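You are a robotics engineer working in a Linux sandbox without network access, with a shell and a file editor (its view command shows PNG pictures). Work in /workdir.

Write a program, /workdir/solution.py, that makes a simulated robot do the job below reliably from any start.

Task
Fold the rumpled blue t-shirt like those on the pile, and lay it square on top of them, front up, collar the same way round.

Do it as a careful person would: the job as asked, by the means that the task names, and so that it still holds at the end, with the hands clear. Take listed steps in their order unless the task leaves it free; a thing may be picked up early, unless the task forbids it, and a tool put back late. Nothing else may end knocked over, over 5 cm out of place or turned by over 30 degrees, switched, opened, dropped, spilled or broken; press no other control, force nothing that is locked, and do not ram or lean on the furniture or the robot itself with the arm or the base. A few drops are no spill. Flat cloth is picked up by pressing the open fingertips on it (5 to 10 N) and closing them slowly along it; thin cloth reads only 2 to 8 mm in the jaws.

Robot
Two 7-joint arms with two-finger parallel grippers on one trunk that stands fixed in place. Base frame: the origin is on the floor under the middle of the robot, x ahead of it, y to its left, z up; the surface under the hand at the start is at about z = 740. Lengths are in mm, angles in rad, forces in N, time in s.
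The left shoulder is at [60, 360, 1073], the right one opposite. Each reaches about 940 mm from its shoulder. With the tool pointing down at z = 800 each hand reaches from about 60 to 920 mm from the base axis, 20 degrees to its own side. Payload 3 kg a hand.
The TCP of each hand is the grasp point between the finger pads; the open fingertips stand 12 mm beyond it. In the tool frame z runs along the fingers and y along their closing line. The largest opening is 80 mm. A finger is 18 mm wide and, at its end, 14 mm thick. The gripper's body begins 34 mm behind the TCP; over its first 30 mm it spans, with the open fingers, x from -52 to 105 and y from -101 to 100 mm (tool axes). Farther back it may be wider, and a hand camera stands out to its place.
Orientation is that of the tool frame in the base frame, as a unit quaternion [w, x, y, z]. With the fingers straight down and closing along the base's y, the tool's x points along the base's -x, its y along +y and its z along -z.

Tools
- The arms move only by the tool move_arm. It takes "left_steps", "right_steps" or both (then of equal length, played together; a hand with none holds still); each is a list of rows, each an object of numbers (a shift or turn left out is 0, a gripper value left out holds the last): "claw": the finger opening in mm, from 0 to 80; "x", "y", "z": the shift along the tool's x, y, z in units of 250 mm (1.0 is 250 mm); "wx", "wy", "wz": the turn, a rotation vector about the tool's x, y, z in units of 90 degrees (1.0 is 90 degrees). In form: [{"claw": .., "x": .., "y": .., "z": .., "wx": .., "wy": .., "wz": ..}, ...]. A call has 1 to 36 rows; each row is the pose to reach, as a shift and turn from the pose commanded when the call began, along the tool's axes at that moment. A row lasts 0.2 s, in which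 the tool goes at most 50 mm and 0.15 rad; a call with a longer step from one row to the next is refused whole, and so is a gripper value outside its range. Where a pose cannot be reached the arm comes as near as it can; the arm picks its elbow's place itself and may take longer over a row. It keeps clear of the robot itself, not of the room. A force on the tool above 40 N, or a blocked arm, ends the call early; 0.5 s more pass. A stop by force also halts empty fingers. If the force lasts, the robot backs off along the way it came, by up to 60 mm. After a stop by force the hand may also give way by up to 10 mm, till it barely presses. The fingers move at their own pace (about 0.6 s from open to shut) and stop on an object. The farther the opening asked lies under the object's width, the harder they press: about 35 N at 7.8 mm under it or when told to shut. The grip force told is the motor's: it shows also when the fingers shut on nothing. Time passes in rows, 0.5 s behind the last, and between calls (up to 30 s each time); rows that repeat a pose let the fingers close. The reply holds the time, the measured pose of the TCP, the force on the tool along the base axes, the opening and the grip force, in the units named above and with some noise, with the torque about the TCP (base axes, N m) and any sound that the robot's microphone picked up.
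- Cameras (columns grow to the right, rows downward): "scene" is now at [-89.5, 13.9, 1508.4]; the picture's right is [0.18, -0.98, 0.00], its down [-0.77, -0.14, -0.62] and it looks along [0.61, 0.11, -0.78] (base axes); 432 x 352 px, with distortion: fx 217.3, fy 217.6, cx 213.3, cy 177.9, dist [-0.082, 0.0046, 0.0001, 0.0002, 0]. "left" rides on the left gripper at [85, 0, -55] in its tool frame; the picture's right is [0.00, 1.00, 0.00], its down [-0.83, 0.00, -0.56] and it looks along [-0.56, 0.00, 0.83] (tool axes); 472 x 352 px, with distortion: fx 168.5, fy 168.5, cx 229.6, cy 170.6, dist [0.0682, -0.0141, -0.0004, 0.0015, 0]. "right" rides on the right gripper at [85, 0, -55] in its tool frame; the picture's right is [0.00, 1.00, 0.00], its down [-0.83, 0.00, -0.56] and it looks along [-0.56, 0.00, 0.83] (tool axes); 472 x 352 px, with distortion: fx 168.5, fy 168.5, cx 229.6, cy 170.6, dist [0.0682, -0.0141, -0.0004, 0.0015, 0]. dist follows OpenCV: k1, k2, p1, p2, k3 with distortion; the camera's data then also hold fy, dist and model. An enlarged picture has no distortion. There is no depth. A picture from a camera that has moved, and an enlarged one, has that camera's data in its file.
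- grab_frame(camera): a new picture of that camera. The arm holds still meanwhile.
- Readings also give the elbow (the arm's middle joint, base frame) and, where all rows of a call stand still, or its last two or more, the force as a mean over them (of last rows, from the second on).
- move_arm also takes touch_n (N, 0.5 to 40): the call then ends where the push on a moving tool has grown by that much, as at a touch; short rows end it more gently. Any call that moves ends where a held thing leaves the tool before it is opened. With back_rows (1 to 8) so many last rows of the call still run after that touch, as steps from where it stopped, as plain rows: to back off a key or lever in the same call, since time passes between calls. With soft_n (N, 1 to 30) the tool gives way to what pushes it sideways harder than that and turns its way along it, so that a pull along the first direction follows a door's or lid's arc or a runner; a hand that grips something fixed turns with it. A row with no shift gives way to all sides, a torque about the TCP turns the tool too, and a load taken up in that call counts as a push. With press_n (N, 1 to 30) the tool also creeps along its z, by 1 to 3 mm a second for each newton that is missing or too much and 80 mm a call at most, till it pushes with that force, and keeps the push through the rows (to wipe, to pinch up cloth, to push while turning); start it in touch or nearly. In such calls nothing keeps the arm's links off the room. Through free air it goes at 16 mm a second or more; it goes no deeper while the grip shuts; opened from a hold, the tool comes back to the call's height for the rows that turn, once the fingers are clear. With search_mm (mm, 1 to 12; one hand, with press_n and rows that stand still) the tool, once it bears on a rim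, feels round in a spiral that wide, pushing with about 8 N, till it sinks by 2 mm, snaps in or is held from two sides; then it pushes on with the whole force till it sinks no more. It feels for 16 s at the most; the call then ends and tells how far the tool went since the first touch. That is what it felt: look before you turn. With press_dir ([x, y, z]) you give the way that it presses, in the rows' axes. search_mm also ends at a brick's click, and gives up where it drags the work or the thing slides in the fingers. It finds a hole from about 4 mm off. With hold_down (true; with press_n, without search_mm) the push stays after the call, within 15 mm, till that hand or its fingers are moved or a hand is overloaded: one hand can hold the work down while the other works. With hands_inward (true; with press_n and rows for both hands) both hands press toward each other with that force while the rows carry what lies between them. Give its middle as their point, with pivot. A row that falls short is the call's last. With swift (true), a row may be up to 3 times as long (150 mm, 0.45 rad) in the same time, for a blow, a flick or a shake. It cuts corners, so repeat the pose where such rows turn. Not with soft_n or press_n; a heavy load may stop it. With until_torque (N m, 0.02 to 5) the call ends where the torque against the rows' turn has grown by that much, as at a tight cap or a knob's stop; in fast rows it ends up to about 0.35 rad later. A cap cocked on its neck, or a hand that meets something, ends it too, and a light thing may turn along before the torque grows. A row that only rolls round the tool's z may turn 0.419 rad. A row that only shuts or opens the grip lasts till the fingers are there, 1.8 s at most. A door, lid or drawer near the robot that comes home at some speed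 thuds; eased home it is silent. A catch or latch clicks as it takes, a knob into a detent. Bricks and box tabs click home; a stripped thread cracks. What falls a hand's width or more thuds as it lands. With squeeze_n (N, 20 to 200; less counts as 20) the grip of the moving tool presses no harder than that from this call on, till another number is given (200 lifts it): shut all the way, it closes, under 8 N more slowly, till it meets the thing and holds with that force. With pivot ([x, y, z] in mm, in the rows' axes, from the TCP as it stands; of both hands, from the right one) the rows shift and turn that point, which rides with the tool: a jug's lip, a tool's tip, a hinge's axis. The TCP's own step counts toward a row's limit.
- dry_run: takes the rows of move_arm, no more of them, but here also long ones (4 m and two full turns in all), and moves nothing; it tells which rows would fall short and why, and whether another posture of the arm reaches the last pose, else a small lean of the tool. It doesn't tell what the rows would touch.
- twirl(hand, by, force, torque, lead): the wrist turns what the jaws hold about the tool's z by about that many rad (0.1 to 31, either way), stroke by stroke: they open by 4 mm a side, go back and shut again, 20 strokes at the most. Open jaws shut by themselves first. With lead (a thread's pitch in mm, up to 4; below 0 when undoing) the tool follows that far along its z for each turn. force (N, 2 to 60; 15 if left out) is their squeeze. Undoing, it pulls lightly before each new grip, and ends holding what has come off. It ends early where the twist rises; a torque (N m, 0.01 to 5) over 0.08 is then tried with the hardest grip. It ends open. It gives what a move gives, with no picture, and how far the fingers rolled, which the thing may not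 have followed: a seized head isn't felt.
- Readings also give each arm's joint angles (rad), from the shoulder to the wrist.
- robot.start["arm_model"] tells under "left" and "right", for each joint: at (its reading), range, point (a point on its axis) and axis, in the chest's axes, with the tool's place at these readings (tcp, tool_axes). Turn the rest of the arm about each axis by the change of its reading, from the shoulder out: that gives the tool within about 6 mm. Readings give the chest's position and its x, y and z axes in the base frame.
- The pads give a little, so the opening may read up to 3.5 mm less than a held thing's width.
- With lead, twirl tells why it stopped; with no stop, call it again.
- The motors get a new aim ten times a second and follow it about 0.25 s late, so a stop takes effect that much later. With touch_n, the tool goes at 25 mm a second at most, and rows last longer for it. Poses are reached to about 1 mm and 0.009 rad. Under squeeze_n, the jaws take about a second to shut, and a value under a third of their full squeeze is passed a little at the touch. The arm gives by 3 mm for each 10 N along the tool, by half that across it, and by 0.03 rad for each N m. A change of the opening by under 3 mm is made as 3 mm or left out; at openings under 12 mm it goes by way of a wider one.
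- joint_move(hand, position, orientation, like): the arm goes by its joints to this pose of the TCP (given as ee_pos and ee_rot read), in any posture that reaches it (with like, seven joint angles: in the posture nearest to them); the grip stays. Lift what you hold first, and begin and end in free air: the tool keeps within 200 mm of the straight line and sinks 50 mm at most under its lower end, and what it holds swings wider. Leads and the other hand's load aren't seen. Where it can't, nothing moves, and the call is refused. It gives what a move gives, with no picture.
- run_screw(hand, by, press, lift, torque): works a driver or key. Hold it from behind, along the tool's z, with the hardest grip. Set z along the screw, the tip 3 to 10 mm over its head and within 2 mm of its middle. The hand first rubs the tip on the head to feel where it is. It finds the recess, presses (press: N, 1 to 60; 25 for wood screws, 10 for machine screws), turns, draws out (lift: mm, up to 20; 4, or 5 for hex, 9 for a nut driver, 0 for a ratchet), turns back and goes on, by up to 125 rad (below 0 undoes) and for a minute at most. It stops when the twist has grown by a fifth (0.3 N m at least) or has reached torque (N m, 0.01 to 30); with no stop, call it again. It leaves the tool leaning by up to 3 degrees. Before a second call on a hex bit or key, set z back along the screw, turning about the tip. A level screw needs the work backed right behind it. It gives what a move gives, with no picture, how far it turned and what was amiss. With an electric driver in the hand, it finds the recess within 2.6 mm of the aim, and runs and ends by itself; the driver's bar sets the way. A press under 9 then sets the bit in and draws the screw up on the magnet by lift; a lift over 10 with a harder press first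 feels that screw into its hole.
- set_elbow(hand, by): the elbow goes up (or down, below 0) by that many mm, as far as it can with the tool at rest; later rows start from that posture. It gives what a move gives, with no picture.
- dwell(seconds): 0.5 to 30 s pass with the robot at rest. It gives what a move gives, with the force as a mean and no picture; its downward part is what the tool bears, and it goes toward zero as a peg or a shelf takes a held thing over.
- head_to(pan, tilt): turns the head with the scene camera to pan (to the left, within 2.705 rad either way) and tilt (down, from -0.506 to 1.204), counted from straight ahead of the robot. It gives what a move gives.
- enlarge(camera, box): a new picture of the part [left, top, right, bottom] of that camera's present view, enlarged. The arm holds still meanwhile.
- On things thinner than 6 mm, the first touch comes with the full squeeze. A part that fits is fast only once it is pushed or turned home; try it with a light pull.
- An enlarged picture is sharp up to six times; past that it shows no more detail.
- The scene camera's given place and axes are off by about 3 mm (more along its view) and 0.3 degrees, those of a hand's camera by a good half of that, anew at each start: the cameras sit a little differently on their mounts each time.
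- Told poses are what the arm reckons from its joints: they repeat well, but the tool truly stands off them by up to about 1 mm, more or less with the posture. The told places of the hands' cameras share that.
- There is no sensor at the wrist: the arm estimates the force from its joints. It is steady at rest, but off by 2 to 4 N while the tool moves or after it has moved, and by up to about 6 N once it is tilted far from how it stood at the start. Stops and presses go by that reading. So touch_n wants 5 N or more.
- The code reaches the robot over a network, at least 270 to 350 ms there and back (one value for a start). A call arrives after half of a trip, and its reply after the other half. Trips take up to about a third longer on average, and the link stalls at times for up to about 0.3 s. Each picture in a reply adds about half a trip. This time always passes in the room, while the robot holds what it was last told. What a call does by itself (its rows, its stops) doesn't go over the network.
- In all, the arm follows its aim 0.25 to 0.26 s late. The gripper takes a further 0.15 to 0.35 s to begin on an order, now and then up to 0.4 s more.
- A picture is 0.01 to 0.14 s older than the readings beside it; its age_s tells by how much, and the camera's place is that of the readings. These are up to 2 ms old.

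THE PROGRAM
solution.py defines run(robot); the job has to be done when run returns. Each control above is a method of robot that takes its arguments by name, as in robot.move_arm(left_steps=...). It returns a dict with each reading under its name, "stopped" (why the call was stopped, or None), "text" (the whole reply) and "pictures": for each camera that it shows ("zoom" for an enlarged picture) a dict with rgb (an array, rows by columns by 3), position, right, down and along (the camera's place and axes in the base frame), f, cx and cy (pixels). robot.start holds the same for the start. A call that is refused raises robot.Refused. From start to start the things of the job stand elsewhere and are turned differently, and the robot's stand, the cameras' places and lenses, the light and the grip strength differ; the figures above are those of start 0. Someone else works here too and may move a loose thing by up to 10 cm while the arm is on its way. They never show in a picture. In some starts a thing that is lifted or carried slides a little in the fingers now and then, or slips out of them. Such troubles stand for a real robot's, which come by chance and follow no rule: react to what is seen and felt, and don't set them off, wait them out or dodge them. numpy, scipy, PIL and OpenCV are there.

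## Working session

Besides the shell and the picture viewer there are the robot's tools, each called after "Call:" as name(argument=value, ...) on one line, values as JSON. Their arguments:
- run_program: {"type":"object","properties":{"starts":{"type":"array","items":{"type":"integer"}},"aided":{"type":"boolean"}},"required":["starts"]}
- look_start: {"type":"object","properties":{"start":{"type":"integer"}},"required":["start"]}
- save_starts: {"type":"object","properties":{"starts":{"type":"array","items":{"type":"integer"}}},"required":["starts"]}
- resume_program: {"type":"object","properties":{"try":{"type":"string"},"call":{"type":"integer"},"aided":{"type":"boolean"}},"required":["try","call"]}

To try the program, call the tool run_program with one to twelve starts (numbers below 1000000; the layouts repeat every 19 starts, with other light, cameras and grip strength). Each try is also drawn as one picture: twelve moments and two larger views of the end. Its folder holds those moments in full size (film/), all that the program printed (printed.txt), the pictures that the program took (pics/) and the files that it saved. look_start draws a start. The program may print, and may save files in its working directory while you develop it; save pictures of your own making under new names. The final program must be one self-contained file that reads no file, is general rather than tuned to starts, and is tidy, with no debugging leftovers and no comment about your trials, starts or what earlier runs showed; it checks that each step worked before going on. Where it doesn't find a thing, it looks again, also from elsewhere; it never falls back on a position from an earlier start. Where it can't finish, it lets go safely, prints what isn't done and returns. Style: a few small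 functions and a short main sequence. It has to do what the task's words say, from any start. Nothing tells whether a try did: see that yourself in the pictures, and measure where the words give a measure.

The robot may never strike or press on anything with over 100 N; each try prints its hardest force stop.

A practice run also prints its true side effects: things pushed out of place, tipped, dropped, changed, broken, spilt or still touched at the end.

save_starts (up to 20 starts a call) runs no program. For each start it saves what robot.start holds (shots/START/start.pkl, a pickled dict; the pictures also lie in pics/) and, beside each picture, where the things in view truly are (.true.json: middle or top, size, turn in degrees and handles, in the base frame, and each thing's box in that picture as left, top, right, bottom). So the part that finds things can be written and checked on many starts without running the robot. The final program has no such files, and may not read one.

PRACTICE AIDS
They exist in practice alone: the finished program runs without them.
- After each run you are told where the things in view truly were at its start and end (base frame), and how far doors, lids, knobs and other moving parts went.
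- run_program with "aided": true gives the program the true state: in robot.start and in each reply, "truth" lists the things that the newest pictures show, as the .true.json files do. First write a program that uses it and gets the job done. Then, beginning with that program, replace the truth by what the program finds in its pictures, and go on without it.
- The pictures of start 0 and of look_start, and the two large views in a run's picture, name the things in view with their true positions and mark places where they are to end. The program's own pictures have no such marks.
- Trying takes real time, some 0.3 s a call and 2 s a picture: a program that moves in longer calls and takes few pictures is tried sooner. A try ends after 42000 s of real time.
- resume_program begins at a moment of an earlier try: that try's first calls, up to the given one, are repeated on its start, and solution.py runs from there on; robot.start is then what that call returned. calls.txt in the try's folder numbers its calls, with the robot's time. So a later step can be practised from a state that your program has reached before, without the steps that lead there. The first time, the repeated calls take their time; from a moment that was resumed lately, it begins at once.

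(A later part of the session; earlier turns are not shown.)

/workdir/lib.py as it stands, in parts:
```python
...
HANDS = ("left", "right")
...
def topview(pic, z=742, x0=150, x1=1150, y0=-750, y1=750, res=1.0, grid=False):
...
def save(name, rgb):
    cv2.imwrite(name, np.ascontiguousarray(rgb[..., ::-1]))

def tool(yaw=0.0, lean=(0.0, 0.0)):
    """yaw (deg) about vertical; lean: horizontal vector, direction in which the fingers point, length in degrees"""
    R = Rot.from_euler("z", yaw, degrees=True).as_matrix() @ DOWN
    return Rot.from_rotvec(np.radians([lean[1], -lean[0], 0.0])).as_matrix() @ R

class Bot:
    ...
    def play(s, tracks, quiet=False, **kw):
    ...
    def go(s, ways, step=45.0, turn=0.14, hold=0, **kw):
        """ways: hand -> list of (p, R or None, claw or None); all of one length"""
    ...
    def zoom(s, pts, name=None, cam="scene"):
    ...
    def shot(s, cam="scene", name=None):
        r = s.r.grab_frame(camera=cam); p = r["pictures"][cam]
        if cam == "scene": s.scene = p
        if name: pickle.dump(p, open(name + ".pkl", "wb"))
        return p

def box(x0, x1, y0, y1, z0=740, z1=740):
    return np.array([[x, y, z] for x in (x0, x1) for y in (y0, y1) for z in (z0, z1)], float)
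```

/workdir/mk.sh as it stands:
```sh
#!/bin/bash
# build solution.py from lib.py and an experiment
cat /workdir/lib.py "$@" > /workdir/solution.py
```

View /workdir/tmp/sheet.png

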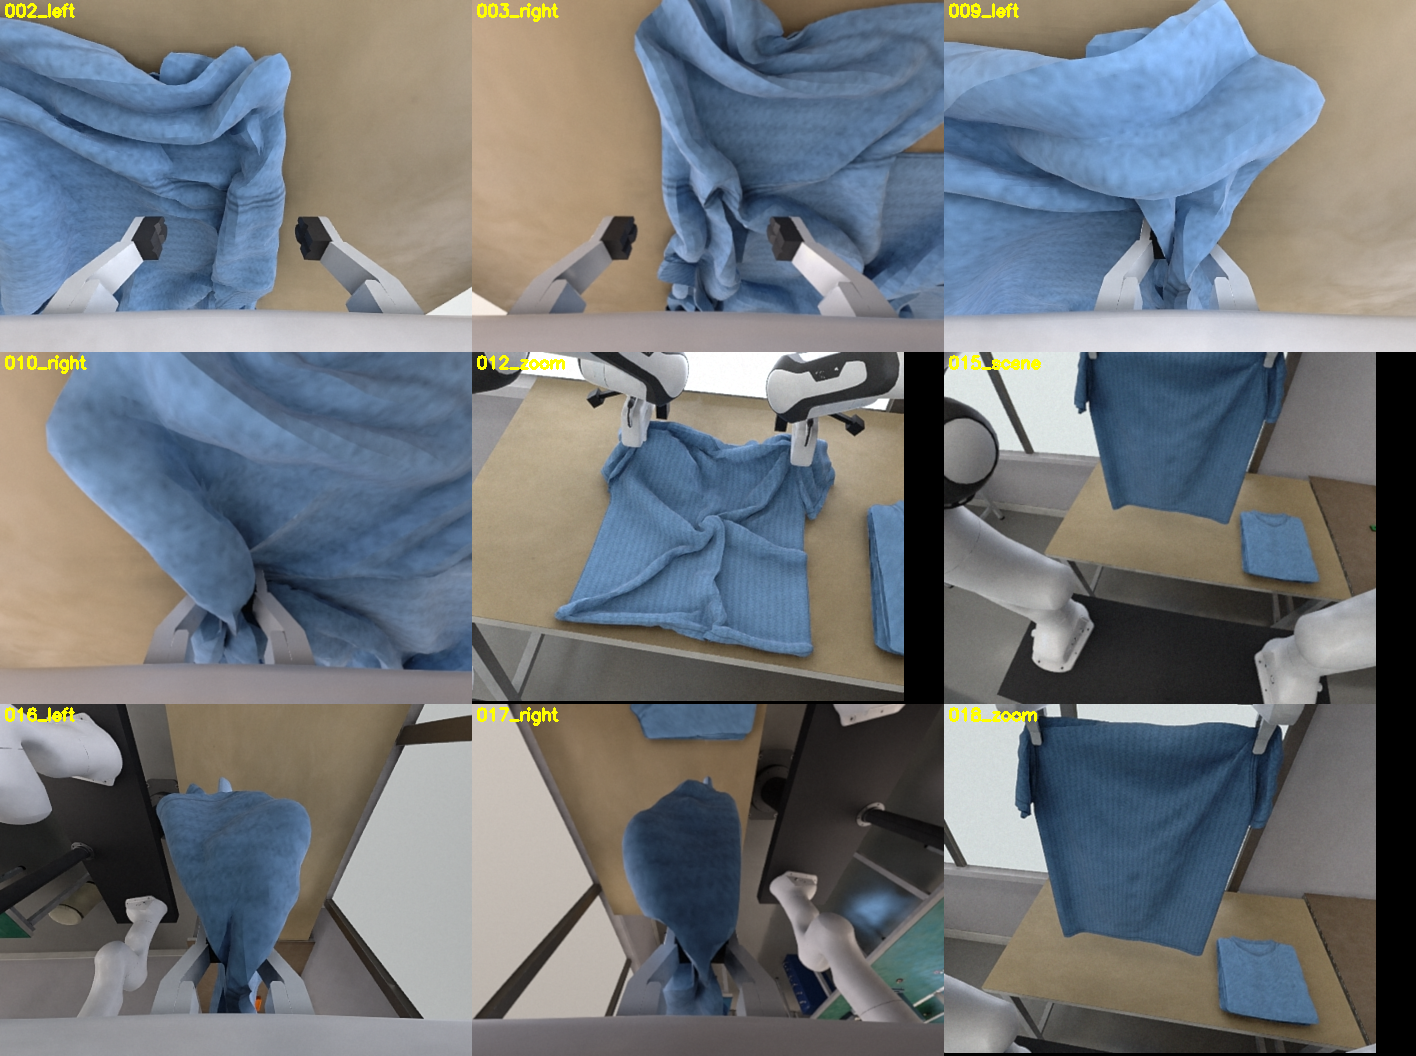

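```bash
cd /workdir; cat >> lib.py <<'E'

def up(p, z): return np.array([p[0], p[1], z], float)
def shirt_truth(r):
    t = r["truth"]; t = t if isinstance(t, list) else t["things"]
    return [x for x in t if x["name"] == "blue t-shirt"][0]
E
cat > ex/e2.py <<'E'

def pinch(b, spots, w):
    b.go({h: [(up(p, 830), R, w), (up(p, 762), R, w)] for h, (p, R) in spots.items()})
    b.play({h: [(*b.cmd[h], w)] * 4 + [(*b.cmd[h], c) for c in (w * .5, 0, 0)] for h in spots}, press_n=7)

def both(b, pts, yl, yr, **kw):
    return b.go({"left": [([x, yl, z], tool(-90, (l, 0)), None) for x, z, l in pts], "right": [([x, yr, z], tool(90, (l, 0)), None) for x, z, l in pts]}, **kw)

def run(robot):
    b = Bot(robot)
    RL, RR = tool(-90), tool(90)
    A = abs(robot.start["pictures"]["scene"]["f"] - 217.3) < 0.01
    print("variant", "A" if A else "B")
    if A:
        pinch(b, {"left": ([742, 235], RL), "right": ([740, -90], RR)}, 50)
        b.go({"left": [([742, 235, 800], None, None), ([700, 300, 1100], None, None), ([780, 320, 1350], tool(-90, (40, 0)), None)],
              "right": [([740, -90, 800], None, None), ([700, -60, 1100], None, None), ([780, -60, 1350], tool(90, (40, 0)), None)]}, step=45, hold=2)
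        b.zoom(box(700, 800, -250, 450, 740, 1400))
        both(b, [(830, 1320, 45), (350, 800, 20), (330, 765, 20)], 320, -60, step=35)
    else:
        pinch(b, {"left": ([343, 275], RL), "right": ([345, -115], RR)}, 50)
        b.go({"left": [([343, 275, 800], None, None), ([450, 330, 1100], None, None), ([400, 340, 1380], None, None)],
              "right": [([345, -115, 800], None, None), ([450, -70, 1100], None, None), ([400, -70, 1380], None, None)]}, step=45, hold=2)
        b.zoom(box(350, 450, -250, 450, 700, 1400))
        both(b, [(270, 1380, 0), (280, 1150, 0), (600, 900, 0), (870, 780, 25), (900, 765, 25)], 340, -70, step=40)
    b.zoom(box(280, 950, -250, 520))
    b.play({h: [(*b.cmd[h], 50)] * 2 for h in HANDS})
    b.go({h: [(b.cmd[h][0] + [-20, 0, 70], None, None), ([450, s * 450, 1100], tool(0), 80)] for h, s in (("left", 1), ("right", -1))})
    b.zoom(box(280, 950, -250, 520), "flat")
    b.zoom(box(280, 560, -50, 300), "near")
E
./mk.sh ex/e2.py; python3 -c "
import pickle
for s in (0,19): print(pickle.load(open(f'shots/{s}/start.pkl','rb'))['pictures']['scene']['f'])"
```

```text
217.3
219.1
```

Call:
run_program(starts=[0,19], aided=true)

```text
start 0: the program ran to its end; ended at 31 s after 10 calls; force stops 0; side effects: none; picture: runs/005_start0/film.png
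truly, at the start (base frame, mm): blue t-shirt middle [578.0, 74.0, 751.0], its own corners (two of the hem, then the upper outer ends) [[332.0, 305.0, 742.0], [336.0, -136.0, 741.0], [716.0, -185.0, 762.0], [723.0, 306.0, 741.0]], the middle of its top edge [736.0, 60.0, 742.0], 56% lying open; folded blue t-shirt middle [524.0, -384.0, 769.0], turned -89.0 degrees; folded blue t-shirt middle [541.0, -379.0, 749.0], turned -91.0 degrees
truly, at the end (base frame, mm): blue t-shirt middle [528.0, 129.0, 748.0], its own corners (two of the hem, then the upper outer ends) [[836.0, 375.0, 742.0], [781.0, -103.0, 742.0], [400.0, -143.0, 741.0], [406.0, 378.0, 753.0]], the middle of its top edge [398.0, 119.0, 746.0], 72% lying open; folded blue t-shirt middle [524.0, -384.0, 769.0], turned -89.0 degrees; folded blue t-shirt middle [541.0, -379.0, 749.0], turned -91.0 degrees
variant A
t=3.6 real=6 stop=None l:[741.6, 235.6, 761.9] e[-0.4, 0.6, -0.1] F[1.1, -2.1, 1.7] o50.0 r:[740.0, -89.5, 761.3] e[0.0, 0.5, -0.7] F[1.7, -2.2, 0.9] o50.0
t=11.4 real=78 stop=None l:[742.3, 235.1, 755.3] e[0.7, -0.5, -6.6] F[-0.4, -1.5, 7.2] o3.7 r:[739.5, -88.9, 756.2] e[-0.5, 0.6, -5.1] F[-3.1, -2.2, 6.9] o7.5
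t=15.4 real=130 stop=None l:[780.1, 317.9, 1348.2] e[0.1, -2.1, -1.8] F[-0.4, -2.3, -1.0] o3.7 r:[777.8, -60.8, 1345.6] e[-2.2, -0.8, -4.4] F[0.5, -3.1, -2.9] o4.8
truth [{'name': 'blue t-shirt', 'centre': [776.0, 129.0, 1128.0], 'corners': [[699.0, -77.0, 778.0], [780.0, -132.0, 1265.0], [826.0, 361.0, 1184.0], [752.0, 372.0, 816.0]], 'top_z': 1363.0, 'own_corners': [[751.0, 370.0, 789.0], [699.0, -77.0, 778.0], [778.0, -127.0, 1240.0], [763.0, 374.0, 1233.0]], 'lies_open': 0.11, 'neck': [822.0, 118.0, 1278.0]}]
t=23.4 real=205 stop=None l:[330.9, 320.0, 765.2] e[0.9, 0.0, 0.2] F[2.7, -0.6, 1.6] o3.7 r:[331.8, -62.4, 764.8] e[1.8, -2.4, -0.2] F[1.6, -2.7, 1.5] o4.8
truth [{'name': 'blue t-shirt', 'centre': [528.0, 129.0, 748.0], 'corners': [[335.0, 381.0, 741.0], [335.0, -136.0, 754.0], [820.0, -109.0, 741.0], [836.0, 375.0, 742.0]], 'top_z': 780.0, 'own_corners': [[836.0, 375.0, 742.0], [781.0, -103.0, 742.0], [400.0, -143.0, 741.0], [404.0, 376.0, 756.0]], 'lies_open': 0.71, 'neck': [397.0, 118.0, 746.0]}]
t=25.8 real=227 stop=None l:[331.1, 320.1, 764.6] e[0.2, 0.1, -0.6] F[0.2, -0.2, -0.8] o50.0 r:[331.2, -62.5, 764.7] e[-0.6, -0.1, -0.1] F[1.2, -1.6, -1.7] o50.3
t=30.3 real=243 stop=None l:[374.7, 379.0, 953.2] e[-75.3, -71.0, -146.8] F[0.5, -1.0, -0.7] o79.9 r:[380.7, -257.0, 967.1] e[-69.3, 193.0, -132.9] F[0.3, -1.3, -1.4] o79.9
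truth [{'name': 'blue t-shirt', 'centre': [528.0, 129.0, 748.0], 'corners': [[329.0, 377.0, 753.0], [320.0, -130.0, 752.0], [820.0, -109.0, 741.0], [836.0, 375.0, 742.0]], 'top_z': 784.0, 'own_corners': [[836.0, 375.0, 742.0], [781.0, -103.0, 742.0], [400.0, -143.0, 741.0], [406.0, 378.0, 753.0]], 'lies_open': 0.72, 'neck': [398.0, 119.0, 746.0]}]
truth [{'name': 'blue t-shirt', 'centre': [528.0, 129.0, 748.0], 'corners': [[329.0, 377.0, 753.0], [320.0, -130.0, 752.0], [820.0, -109.0, 741.0], [836.0, 375.0, 742.0]], 'top_z': 784.0, 'own_corners': [[836.0, 375.0, 742.0], [781.0, -103.0, 742.0], [400.0, -143.0, 741.0], [406.0, 378.0, 753.0]], 'lies_open': 0.72, 'neck': [398.0, 119.0, 746.0]}]

start 19: the program ran to its end; ended at 35 s after 10 calls; force stops 0; side effects: none; picture: runs/005_start19/film.png
truly, at the start (base frame, mm): blue t-shirt middle [578.0, 74.0, 751.0], its own corners (two of the hem, then the upper outer ends) [[332.0, 305.0, 742.0], [336.0, -136.0, 741.0], [716.0, -185.0, 762.0], [723.0, 306.0, 741.0]], the middle of its top edge [736.0, 60.0, 742.0], 56% lying open; folded blue t-shirt middle [524.0, -384.0, 769.0], turned -89.0 degrees; folded blue t-shirt middle [541.0, -379.0, 749.0], turned -91.0 degrees
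truly, at the end (base frame, mm): blue t-shirt middle [599.0, 144.0, 745.0], its own corners (two of the hem, then the upper outer ends) [[912.0, 365.0, 742.0], [874.0, -93.0, 744.0], [390.0, -102.0, 760.0], [438.0, 376.0, 747.0]], the middle of its top edge [299.0, 167.0, 742.0], 81% lying open; folded blue t-shirt middle [524.0, -384.0, 769.0], turned -89.0 degrees; folded blue t-shirt middle [541.0, -379.0, 749.0], turned -91.0 degrees
variant B
t=4.7 real=6 stop=None l:[342.8, 274.5, 762.2] e[-0.2, -0.5, 0.2] F[-0.3, -0.4, 0.0] o50.0 r:[345.1, -115.5, 761.8] e[0.1, -0.5, -0.2] F[-1.6, 2.2, 0.7] o50.0
t=12.9 real=90 stop=None l:[342.8, 274.8, 754.6] e[0.0, 0.3, -7.6] F[0.2, -1.5, 5.8] o8.2 r:[345.0, -114.9, 754.8] e[-0.1, 0.6, -7.0] F[1.6, 0.0, 4.5] o8.4
t=18.1 real=158 stop=None l:[401.6, 339.3, 1378.0] e[1.6, -0.7, -2.0] F[-0.2, -1.2, -0.1] o8.2 r:[403.0, -70.2, 1376.8] e[3.0, -0.2, -3.2] F[-0.2, 2.5, -0.3] o4.6
truth [{'name': 'blue t-shirt', 'centre': [414.0, 146.0, 1060.0], 'corners': [[387.0, 357.0, 1027.0], [382.0, -83.0, 976.0], [453.0, -117.0, 843.0], [484.0, 379.0, 879.0]], 'top_z': 1393.0, 'own_corners': [[407.0, 369.0, 1376.0], [395.0, -92.0, 1366.0], [420.0, -104.0, 847.0], [432.0, 368.0, 884.0]], 'lies_open': 0.11, 'neck': [399.0, 168.0, 756.0]}]
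t=26.2 real=248 stop=None l:[900.7, 339.5, 766.5] e[0.7, -0.5, 1.5] F[-1.4, -0.5, 0.8] o8.0 r:[877.3, -70.3, 775.2] e[-22.7, -0.3, 10.2] F[2.3, 0.6, -2.5] o4.4
truth [{'name': 'blue t-shirt', 'centre': [600.0, 145.0, 746.0], 'corners': [[369.0, -137.0, 747.0], [889.0, -89.0, 754.0], [904.0, 370.0, 767.0], [422.0, 434.0, 746.0]], 'top_z': 788.0, 'own_corners': [[904.0, 370.0, 767.0], [875.0, -92.0, 762.0], [390.0, -102.0, 760.0], [438.0, 376.0, 747.0]], 'lies_open': 0.8, 'neck': [299.0, 167.0, 742.0]}]
t=28.7 real=272 stop=None l:[902.1, 339.6, 770.1] e[1.4, 0.1, 3.6] F[3.0, -1.3, 5.5] o49.4 r:[876.8, -70.4, 775.3] e[-0.5, -0.1, 0.1] F[3.0, 1.1, -2.0] o50.0
t=33.7 real=283 stop=None l:[448.7, 451.6, 1095.4] e[-1.3, 1.6, -4.6] F[-0.2, -0.2, 0.0] o80.0 r:[450.1, -451.8, 1097.3] e[0.1, -1.8, -2.7] F[0.7, 1.0, -0.1] o80.0
truth [{'name': 'blue t-shirt', 'centre': [599.0, 144.0, 745.0], 'corners': [[369.0, -137.0, 747.0], [892.0, -91.0, 755.0], [912.0, 365.0, 742.0], [421.0, 434.0, 746.0]], 'top_z': 774.0, 'own_corners': [[912.0, 365.0, 742.0], [874.0, -93.0, 744.0], [390.0, -102.0, 760.0], [438.0, 376.0, 747.0]], 'lies_open': 0.81, 'neck': [299.0, 167.0, 742.0]}]
truth [{'name': 'blue t-shirt', 'centre': [599.0, 144.0, 745.0], 'corners': [[369.0, -137.0, 747.0], [892.0, -91.0, 755.0], [912.0, 365.0, 742.0], [421.0, 434.0, 746.0]], 'top_z': 774.0, 'own_corners': [[912.0, 365.0, 742.0], [874.0, -93.0, 744.0], [390.0, -102.0, 760.0], [438.0, 376.0, 747.0]], 'lies_open': 0.81, 'neck': [299.0, 167.0, 742.0]}]
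```

```bash
cd /workdir; ls runs; grep -hE "^t=|variant" runs/00[56]*/printed.txt
```

```text
002_start1
003_start0
004_start0
005_start0
005_start19
variant A
t=3.6 real=6 stop=None l:[741.6, 235.6, 761.9] e[-0.4, 0.6, -0.1] F[1.1, -2.1, 1.7] o50.0 r:[740.0, -89.5, 761.3] e[0.0, 0.5, -0.7] F[1.7, -2.2, 0.9] o50.0
t=11.4 real=78 stop=None l:[742.3, 235.1, 755.3] e[0.7, -0.5, -6.6] F[-0.4, -1.5, 7.2] o3.7 r:[739.5, -88.9, 756.2] e[-0.5, 0.6, -5.1] F[-3.1, -2.2, 6.9] o7.5
t=15.4 real=130 stop=None l:[780.1, 317.9, 1348.2] e[0.1, -2.1, -1.8] F[-0.4, -2.3, -1.0] o3.7 r:[777.8, -60.8, 1345.6] e[-2.2, -0.8, -4.4] F[0.5, -3.1, -2.9] o4.8
t=23.4 real=205 stop=None l:[330.9, 320.0, 765.2] e[0.9, 0.0, 0.2] F[2.7, -0.6, 1.6] o3.7 r:[331.8, -62.4, 764.8] e[1.8, -2.4, -0.2] F[1.6, -2.7, 1.5] o4.8
t=25.8 real=227 stop=None l:[331.1, 320.1, 764.6] e[0.2, 0.1, -0.6] F[0.2, -0.2, -0.8] o50.0 r:[331.2, -62.5, 764.7] e[-0.6, -0.1, -0.1] F[1.2, -1.6, -1.7] o50.3
t=30.3 real=243 stop=None l:[374.7, 379.0, 953.2] e[-75.3, -71.0, -146.8] F[0.5, -1.0, -0.7] o79.9 r:[380.7, -257.0, 967.1] e[-69.3, 193.0, -132.9] F[0.3, -1.3, -1.4] o79.9
variant B
t=4.7 real=6 stop=None l:[342.8, 274.5, 762.2] e[-0.2, -0.5, 0.2] F[-0.3, -0.4, 0.0] o50.0 r:[345.1, -115.5, 761.8] e[0.1, -0.5, -0.2] F[-1.6, 2.2, 0.7] o50.0
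t=12.9 real=90 stop=None l:[342.8, 274.8, 754.6] e[0.0, 0.3, -7.6] F[0.2, -1.5, 5.8] o8.2 r:[345.0, -114.9, 754.8] e[-0.1, 0.6, -7.0] F[1.6, 0.0, 4.5] o8.4
t=18.1 real=158 stop=None l:[401.6, 339.3, 1378.0] e[1.6, -0.7, -2.0] F[-0.2, -1.2, -0.1] o8.2 r:[403.0, -70.2, 1376.8] e[3.0, -0.2, -3.2] F[-0.2, 2.5, -0.3] o4.6
t=26.2 real=248 stop=None l:[900.7, 339.5, 766.5] e[0.7, -0.5, 1.5] F[-1.4, -0.5, 0.8] o8.0 r:[877.3, -70.3, 775.2] e[-22.7, -0.3, 10.2] F[2.3, 0.6, -2.5] o4.4
t=28.7 real=272 stop=None l:[902.1, 339.6, 770.1] e[1.4, 0.1, 3.6] F[3.0, -1.3, 5.5] o49.4 r:[876.8, -70.4, 775.3] e[-0.5, -0.1, 0.1] F[3.0, 1.1, -2.0] o50.0
t=33.7 real=283 stop=None l:[448.7, 451.6, 1095.4] e[-1.3, 1.6, -4.6] F[-0.2, -0.2, 0.0] o80.0 r:[450.1, -451.8, 1097.3] e[0.1, -1.8, -2.7] F[0.7, 1.0, -0.1] o80.0
```

```bash
cd /workdir; cat > sheet.py <<'E'
import sys,glob,cv2,numpy as np,os,re
# sheet.py run [pattern] [cols] [scale]
runs=sorted(glob.glob(f'/workdir/runs/{sys.argv[1]}*'))
sel=sys.argv[2] if len(sys.argv)>2 else 'all'
cols=int(sys.argv[3]) if len(sys.argv)>3 else 3
sc=float(sys.argv[4]) if len(sys.argv)>4 else 1.0
ims=[]
for run in runs:
  fs=[f for f in sorted(glob.glob(run+'/pics/*.png')) if not os.path.basename(f).startswith('000')]
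  if sel.startswith('['): fs=eval('fs'+sel) if ':' in sel else [fs[i] for i in eval(sel) if i<len(fs)]
  elif sel!='all': fs=[f for f in fs if re.search(sel,os.path.basename(f))]
  for f in fs:
    im=cv2.imread(f); c=np.zeros((352,440,3),np.uint8); im=im[:352,max(0,(im.shape[1]-440)//2):][:,:440]; c[:im.shape[0],:im.shape[1]]=im
    c=cv2.resize(c,None,fx=sc,fy=sc,interpolation=cv2.INTER_CUBIC)
    cv2.putText(c,os.path.basename(run)+' '+os.path.basename(f)[:-4],(4,16),0,0.5,(0,255,255),1); ims.append(c)
while len(ims)%cols: ims.append(np.zeros_like(ims[0]))
cv2.imwrite('/workdir/tmp/sheet.png',np.vstack([np.hstack(ims[i:i+cols]) for i in range(0,len(ims),cols)]))
E
python3 sheet.py 005 all 4
```

```text
(no output)
```

View /workdir/tmp/sheet.png

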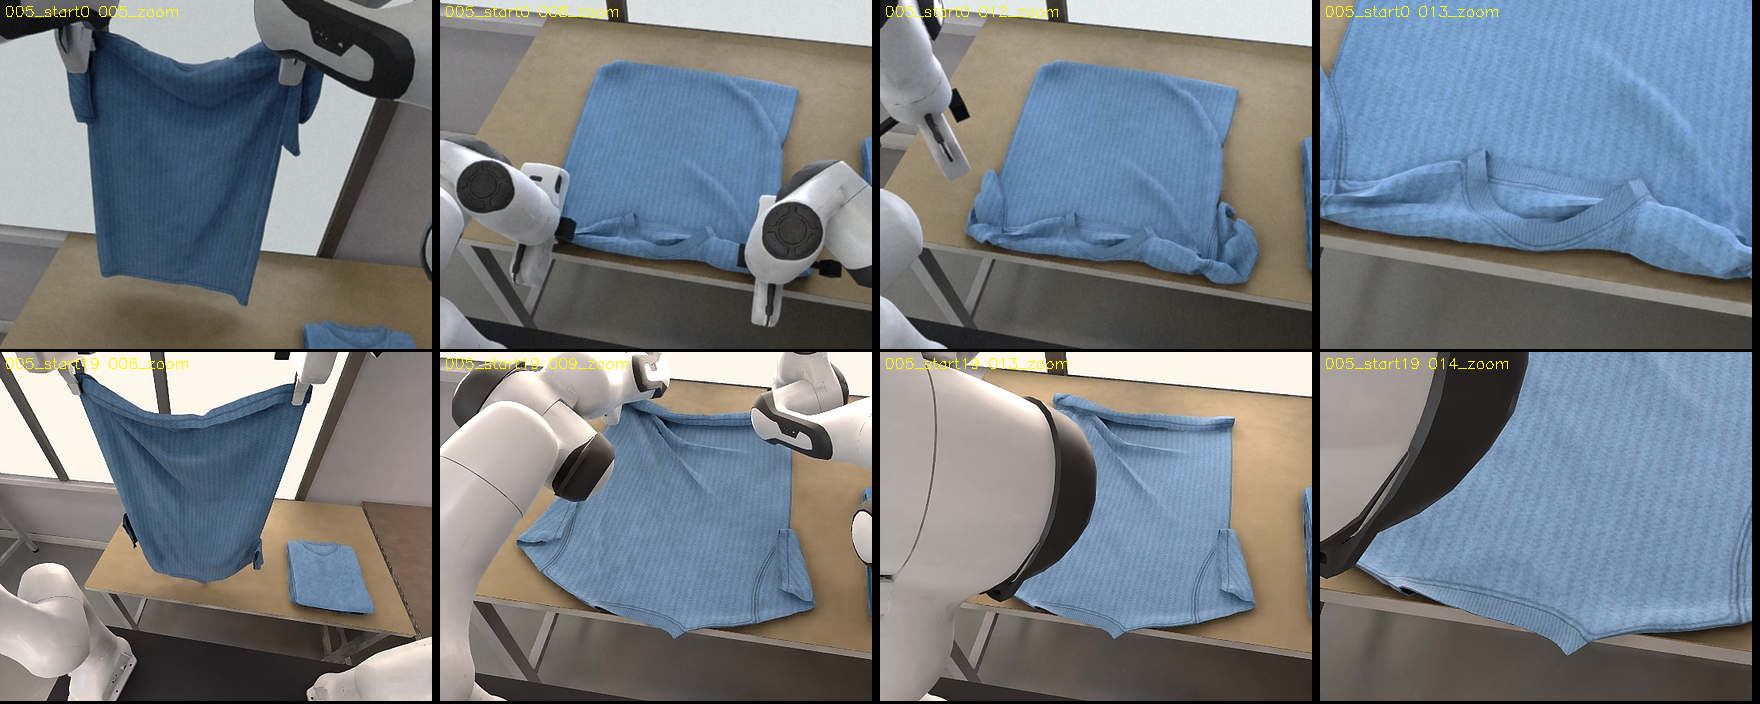

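```bash
cd /workdir; cat >> lib.py <<'E'

def load_pic(path):
    import json
    p = json.load(open(path + ".json")); p["rgb"] = cv2.imread(path + ".png")[..., ::-1].copy()
    return p
E
python3 - <<'E'
from lib import *
a=topview(load_pic('runs/005_start19/pics/009_zoom'),grid=True,x0=230,x1=1000,y0=-250,y1=550)
b=topview(load_pic('runs/005_start19/pics/013_zoom'),grid=True,x0=230,x1=1000,y0=-250,y1=550)
save('tmp/top.png',np.hstack([a,b]))
E
```

```text
(no output)
```

View /workdir/tmp/top.png

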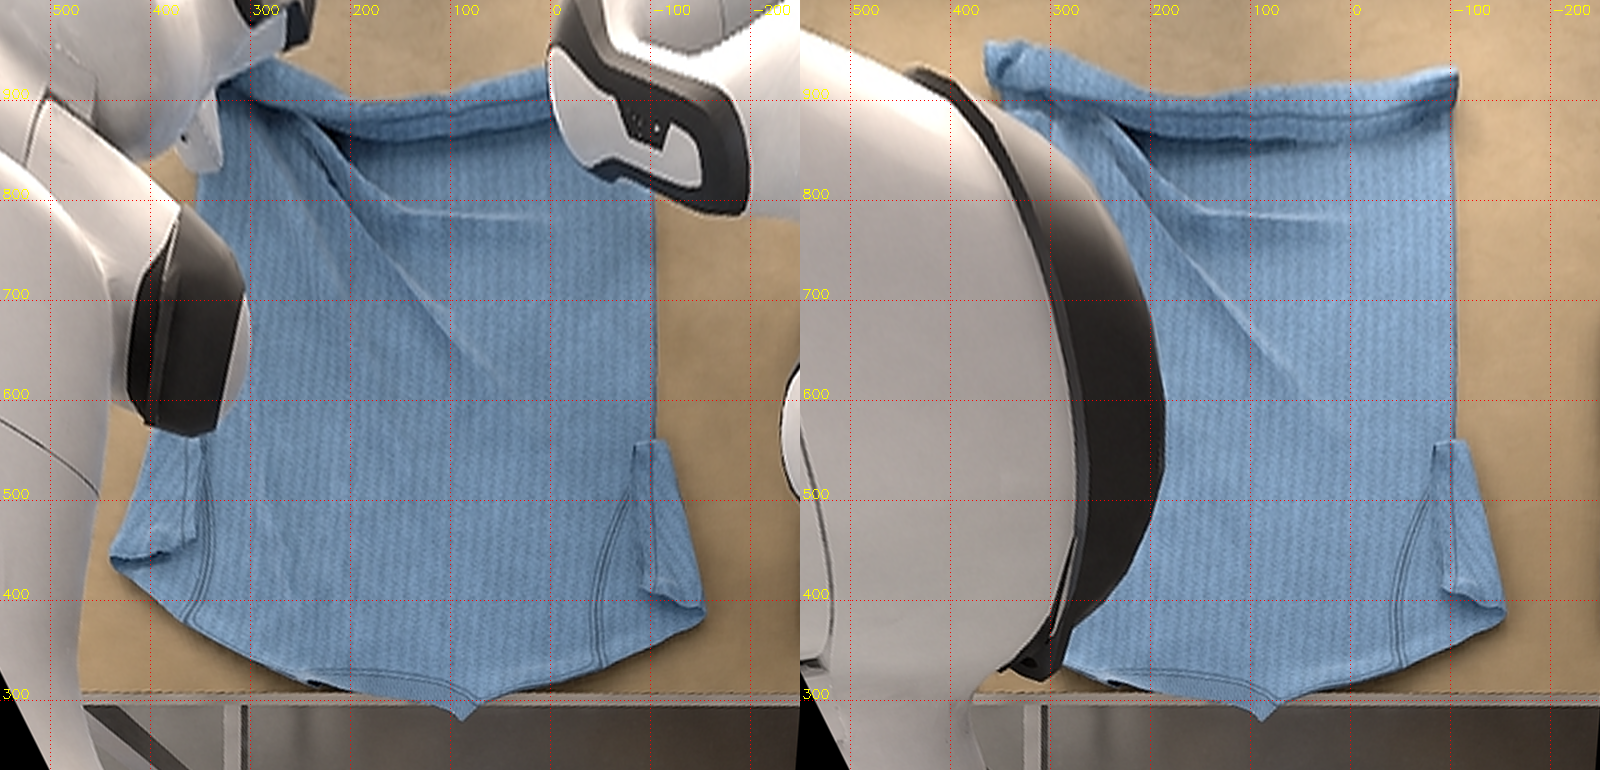

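```bash
cd /workdir; python3 - <<'E'
import pickle
print({ (round(float(pickle.load(open(f'shots/{s}/start.pkl','rb'))['pictures']['scene']['f']),1), round(pickle.load(open(f'shots/{s}/start.pkl','rb'))['left_ee_pos'][0])):s for s in range(20)})
E
cat >> lib.py <<'E'

def start_no(robot):
    import glob
    return STARTS.get((round(float(robot.start["pictures"]["scene"]["f"]), 1), round(robot.start["left_ee_pos"][0])), -1)
def unit(v): v = np.asarray(v, float); return v / np.linalg.norm(v)
E
python3 - >> lib.py <<'E'
import pickle
print("STARTS =",{ (round(float(pickle.load(open(f'shots/{s}/start.pkl','rb'))['pictures']['scene']['f']),1), round(pickle.load(open(f'shots/{s}/start.pkl','rb'))['left_ee_pos'][0])):s for s in range(20)})
E
cat > ex/e3.py <<'E'

V = [(0,50,25,10,0),(0,30,12,2,0),(0,20,12,2,0),(45,40,6,6,0),(45,26,4,4,0),(90,40,8,10,0),(0,40,12,0,20),(0,30,45,2,0),(0,30,12,2,25),(45,40,2,2,20),(0,40,70,0,0),(0,60,12,-10,0)]
def run(robot):
    b = Bot(robot)
    phi, w, a, c, lean = V[start_no(robot)]
    print("variant", start_no(robot), phi, w, a, c, lean)
    oc = np.array(shirt_truth(robot.start)["own_corners"])[:, :2]
    u = unit(oc[0] - oc[1]); v = np.array([u[1], -u[0]]); yaw0 = np.degrees(np.arctan2(v[1], v[0]))
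    S = {}
    th = np.radians(lean)
    for h, s, k in (("left", 1, 0), ("right", -1, 1)):
        d = v * np.cos(np.radians(phi)) - s * u * np.sin(np.radians(phi))
        p = oc[k] - s * u * a + v * c - d * 12 * np.sin(th)
        S[h] = (p, tool(yaw0 - s * (90 + phi) if phi < 80 else yaw0, d * lean))
    z0 = 740 + 12 * np.cos(th) + (w / 2 + 14) * np.sin(th) + 7
    b.go({h: [(up(p, 850), R, w), (up(p, 800), R, w)] for h, (p, R) in S.items()})
    b.shot("left")
    b.go({h: [(up(p, z0), R, w)] for h, (p, R) in S.items()})
    if lean:
        b.play({h: [(*b.cmd[h], w)] * 4 + [(b.cmd[h][0] - [0, 0, (w - k) / 2 * np.sin(th)], b.cmd[h][1], k) for k in (w * .6, w*.3, 0, 0)] for h in S}, press_n=7)
    else:
        b.play({h: [(*b.cmd[h], w)] * 4 + [(*b.cmd[h], 0)] * 2 for h in S}, press_n=7)
    b.shot("left")
    m = (S["left"][0] + S["right"][0]) / 2
    half = 232 - a - 6
    b.go({h: [(up(S[h][0], 810), None, None), ([m[0] + 120, m[1] + s * half, 1100], tool(-s * 90), None), ([m[0] + 120, m[1] + s * half, 1410], None, None)] for h, s in (("left", 1), ("right", -1))}, hold=4)
    b.zoom(box(m[0] + 100, m[0] + 140, m[1] - 300, m[1] + 300, 740, 1420))
    print(b.last["left_ee_pos"], b.last["right_ee_pos"])
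E
./mk.sh ex/e3.py
```

```text
{(217.3, 499): 0, (243.0, 429): 1, (220.1, 611): 2, (228.1, 511): 3, (234.6, 554): 4, (205.6, 610): 5, (237.3, 487): 6, (248.8, 595): 7, (253.9, 463): 8, (224.4, 513): 9, (209.0, 462): 10, (229.5, 515): 11, (209.5, 639): 12, (231.9, 628): 13, (237.6, 457): 14, (246.5, 512): 15, (250.2, 593): 16, (208.2, 528): 17, (228.7, 501): 18, (219.1, 474): 19}
```

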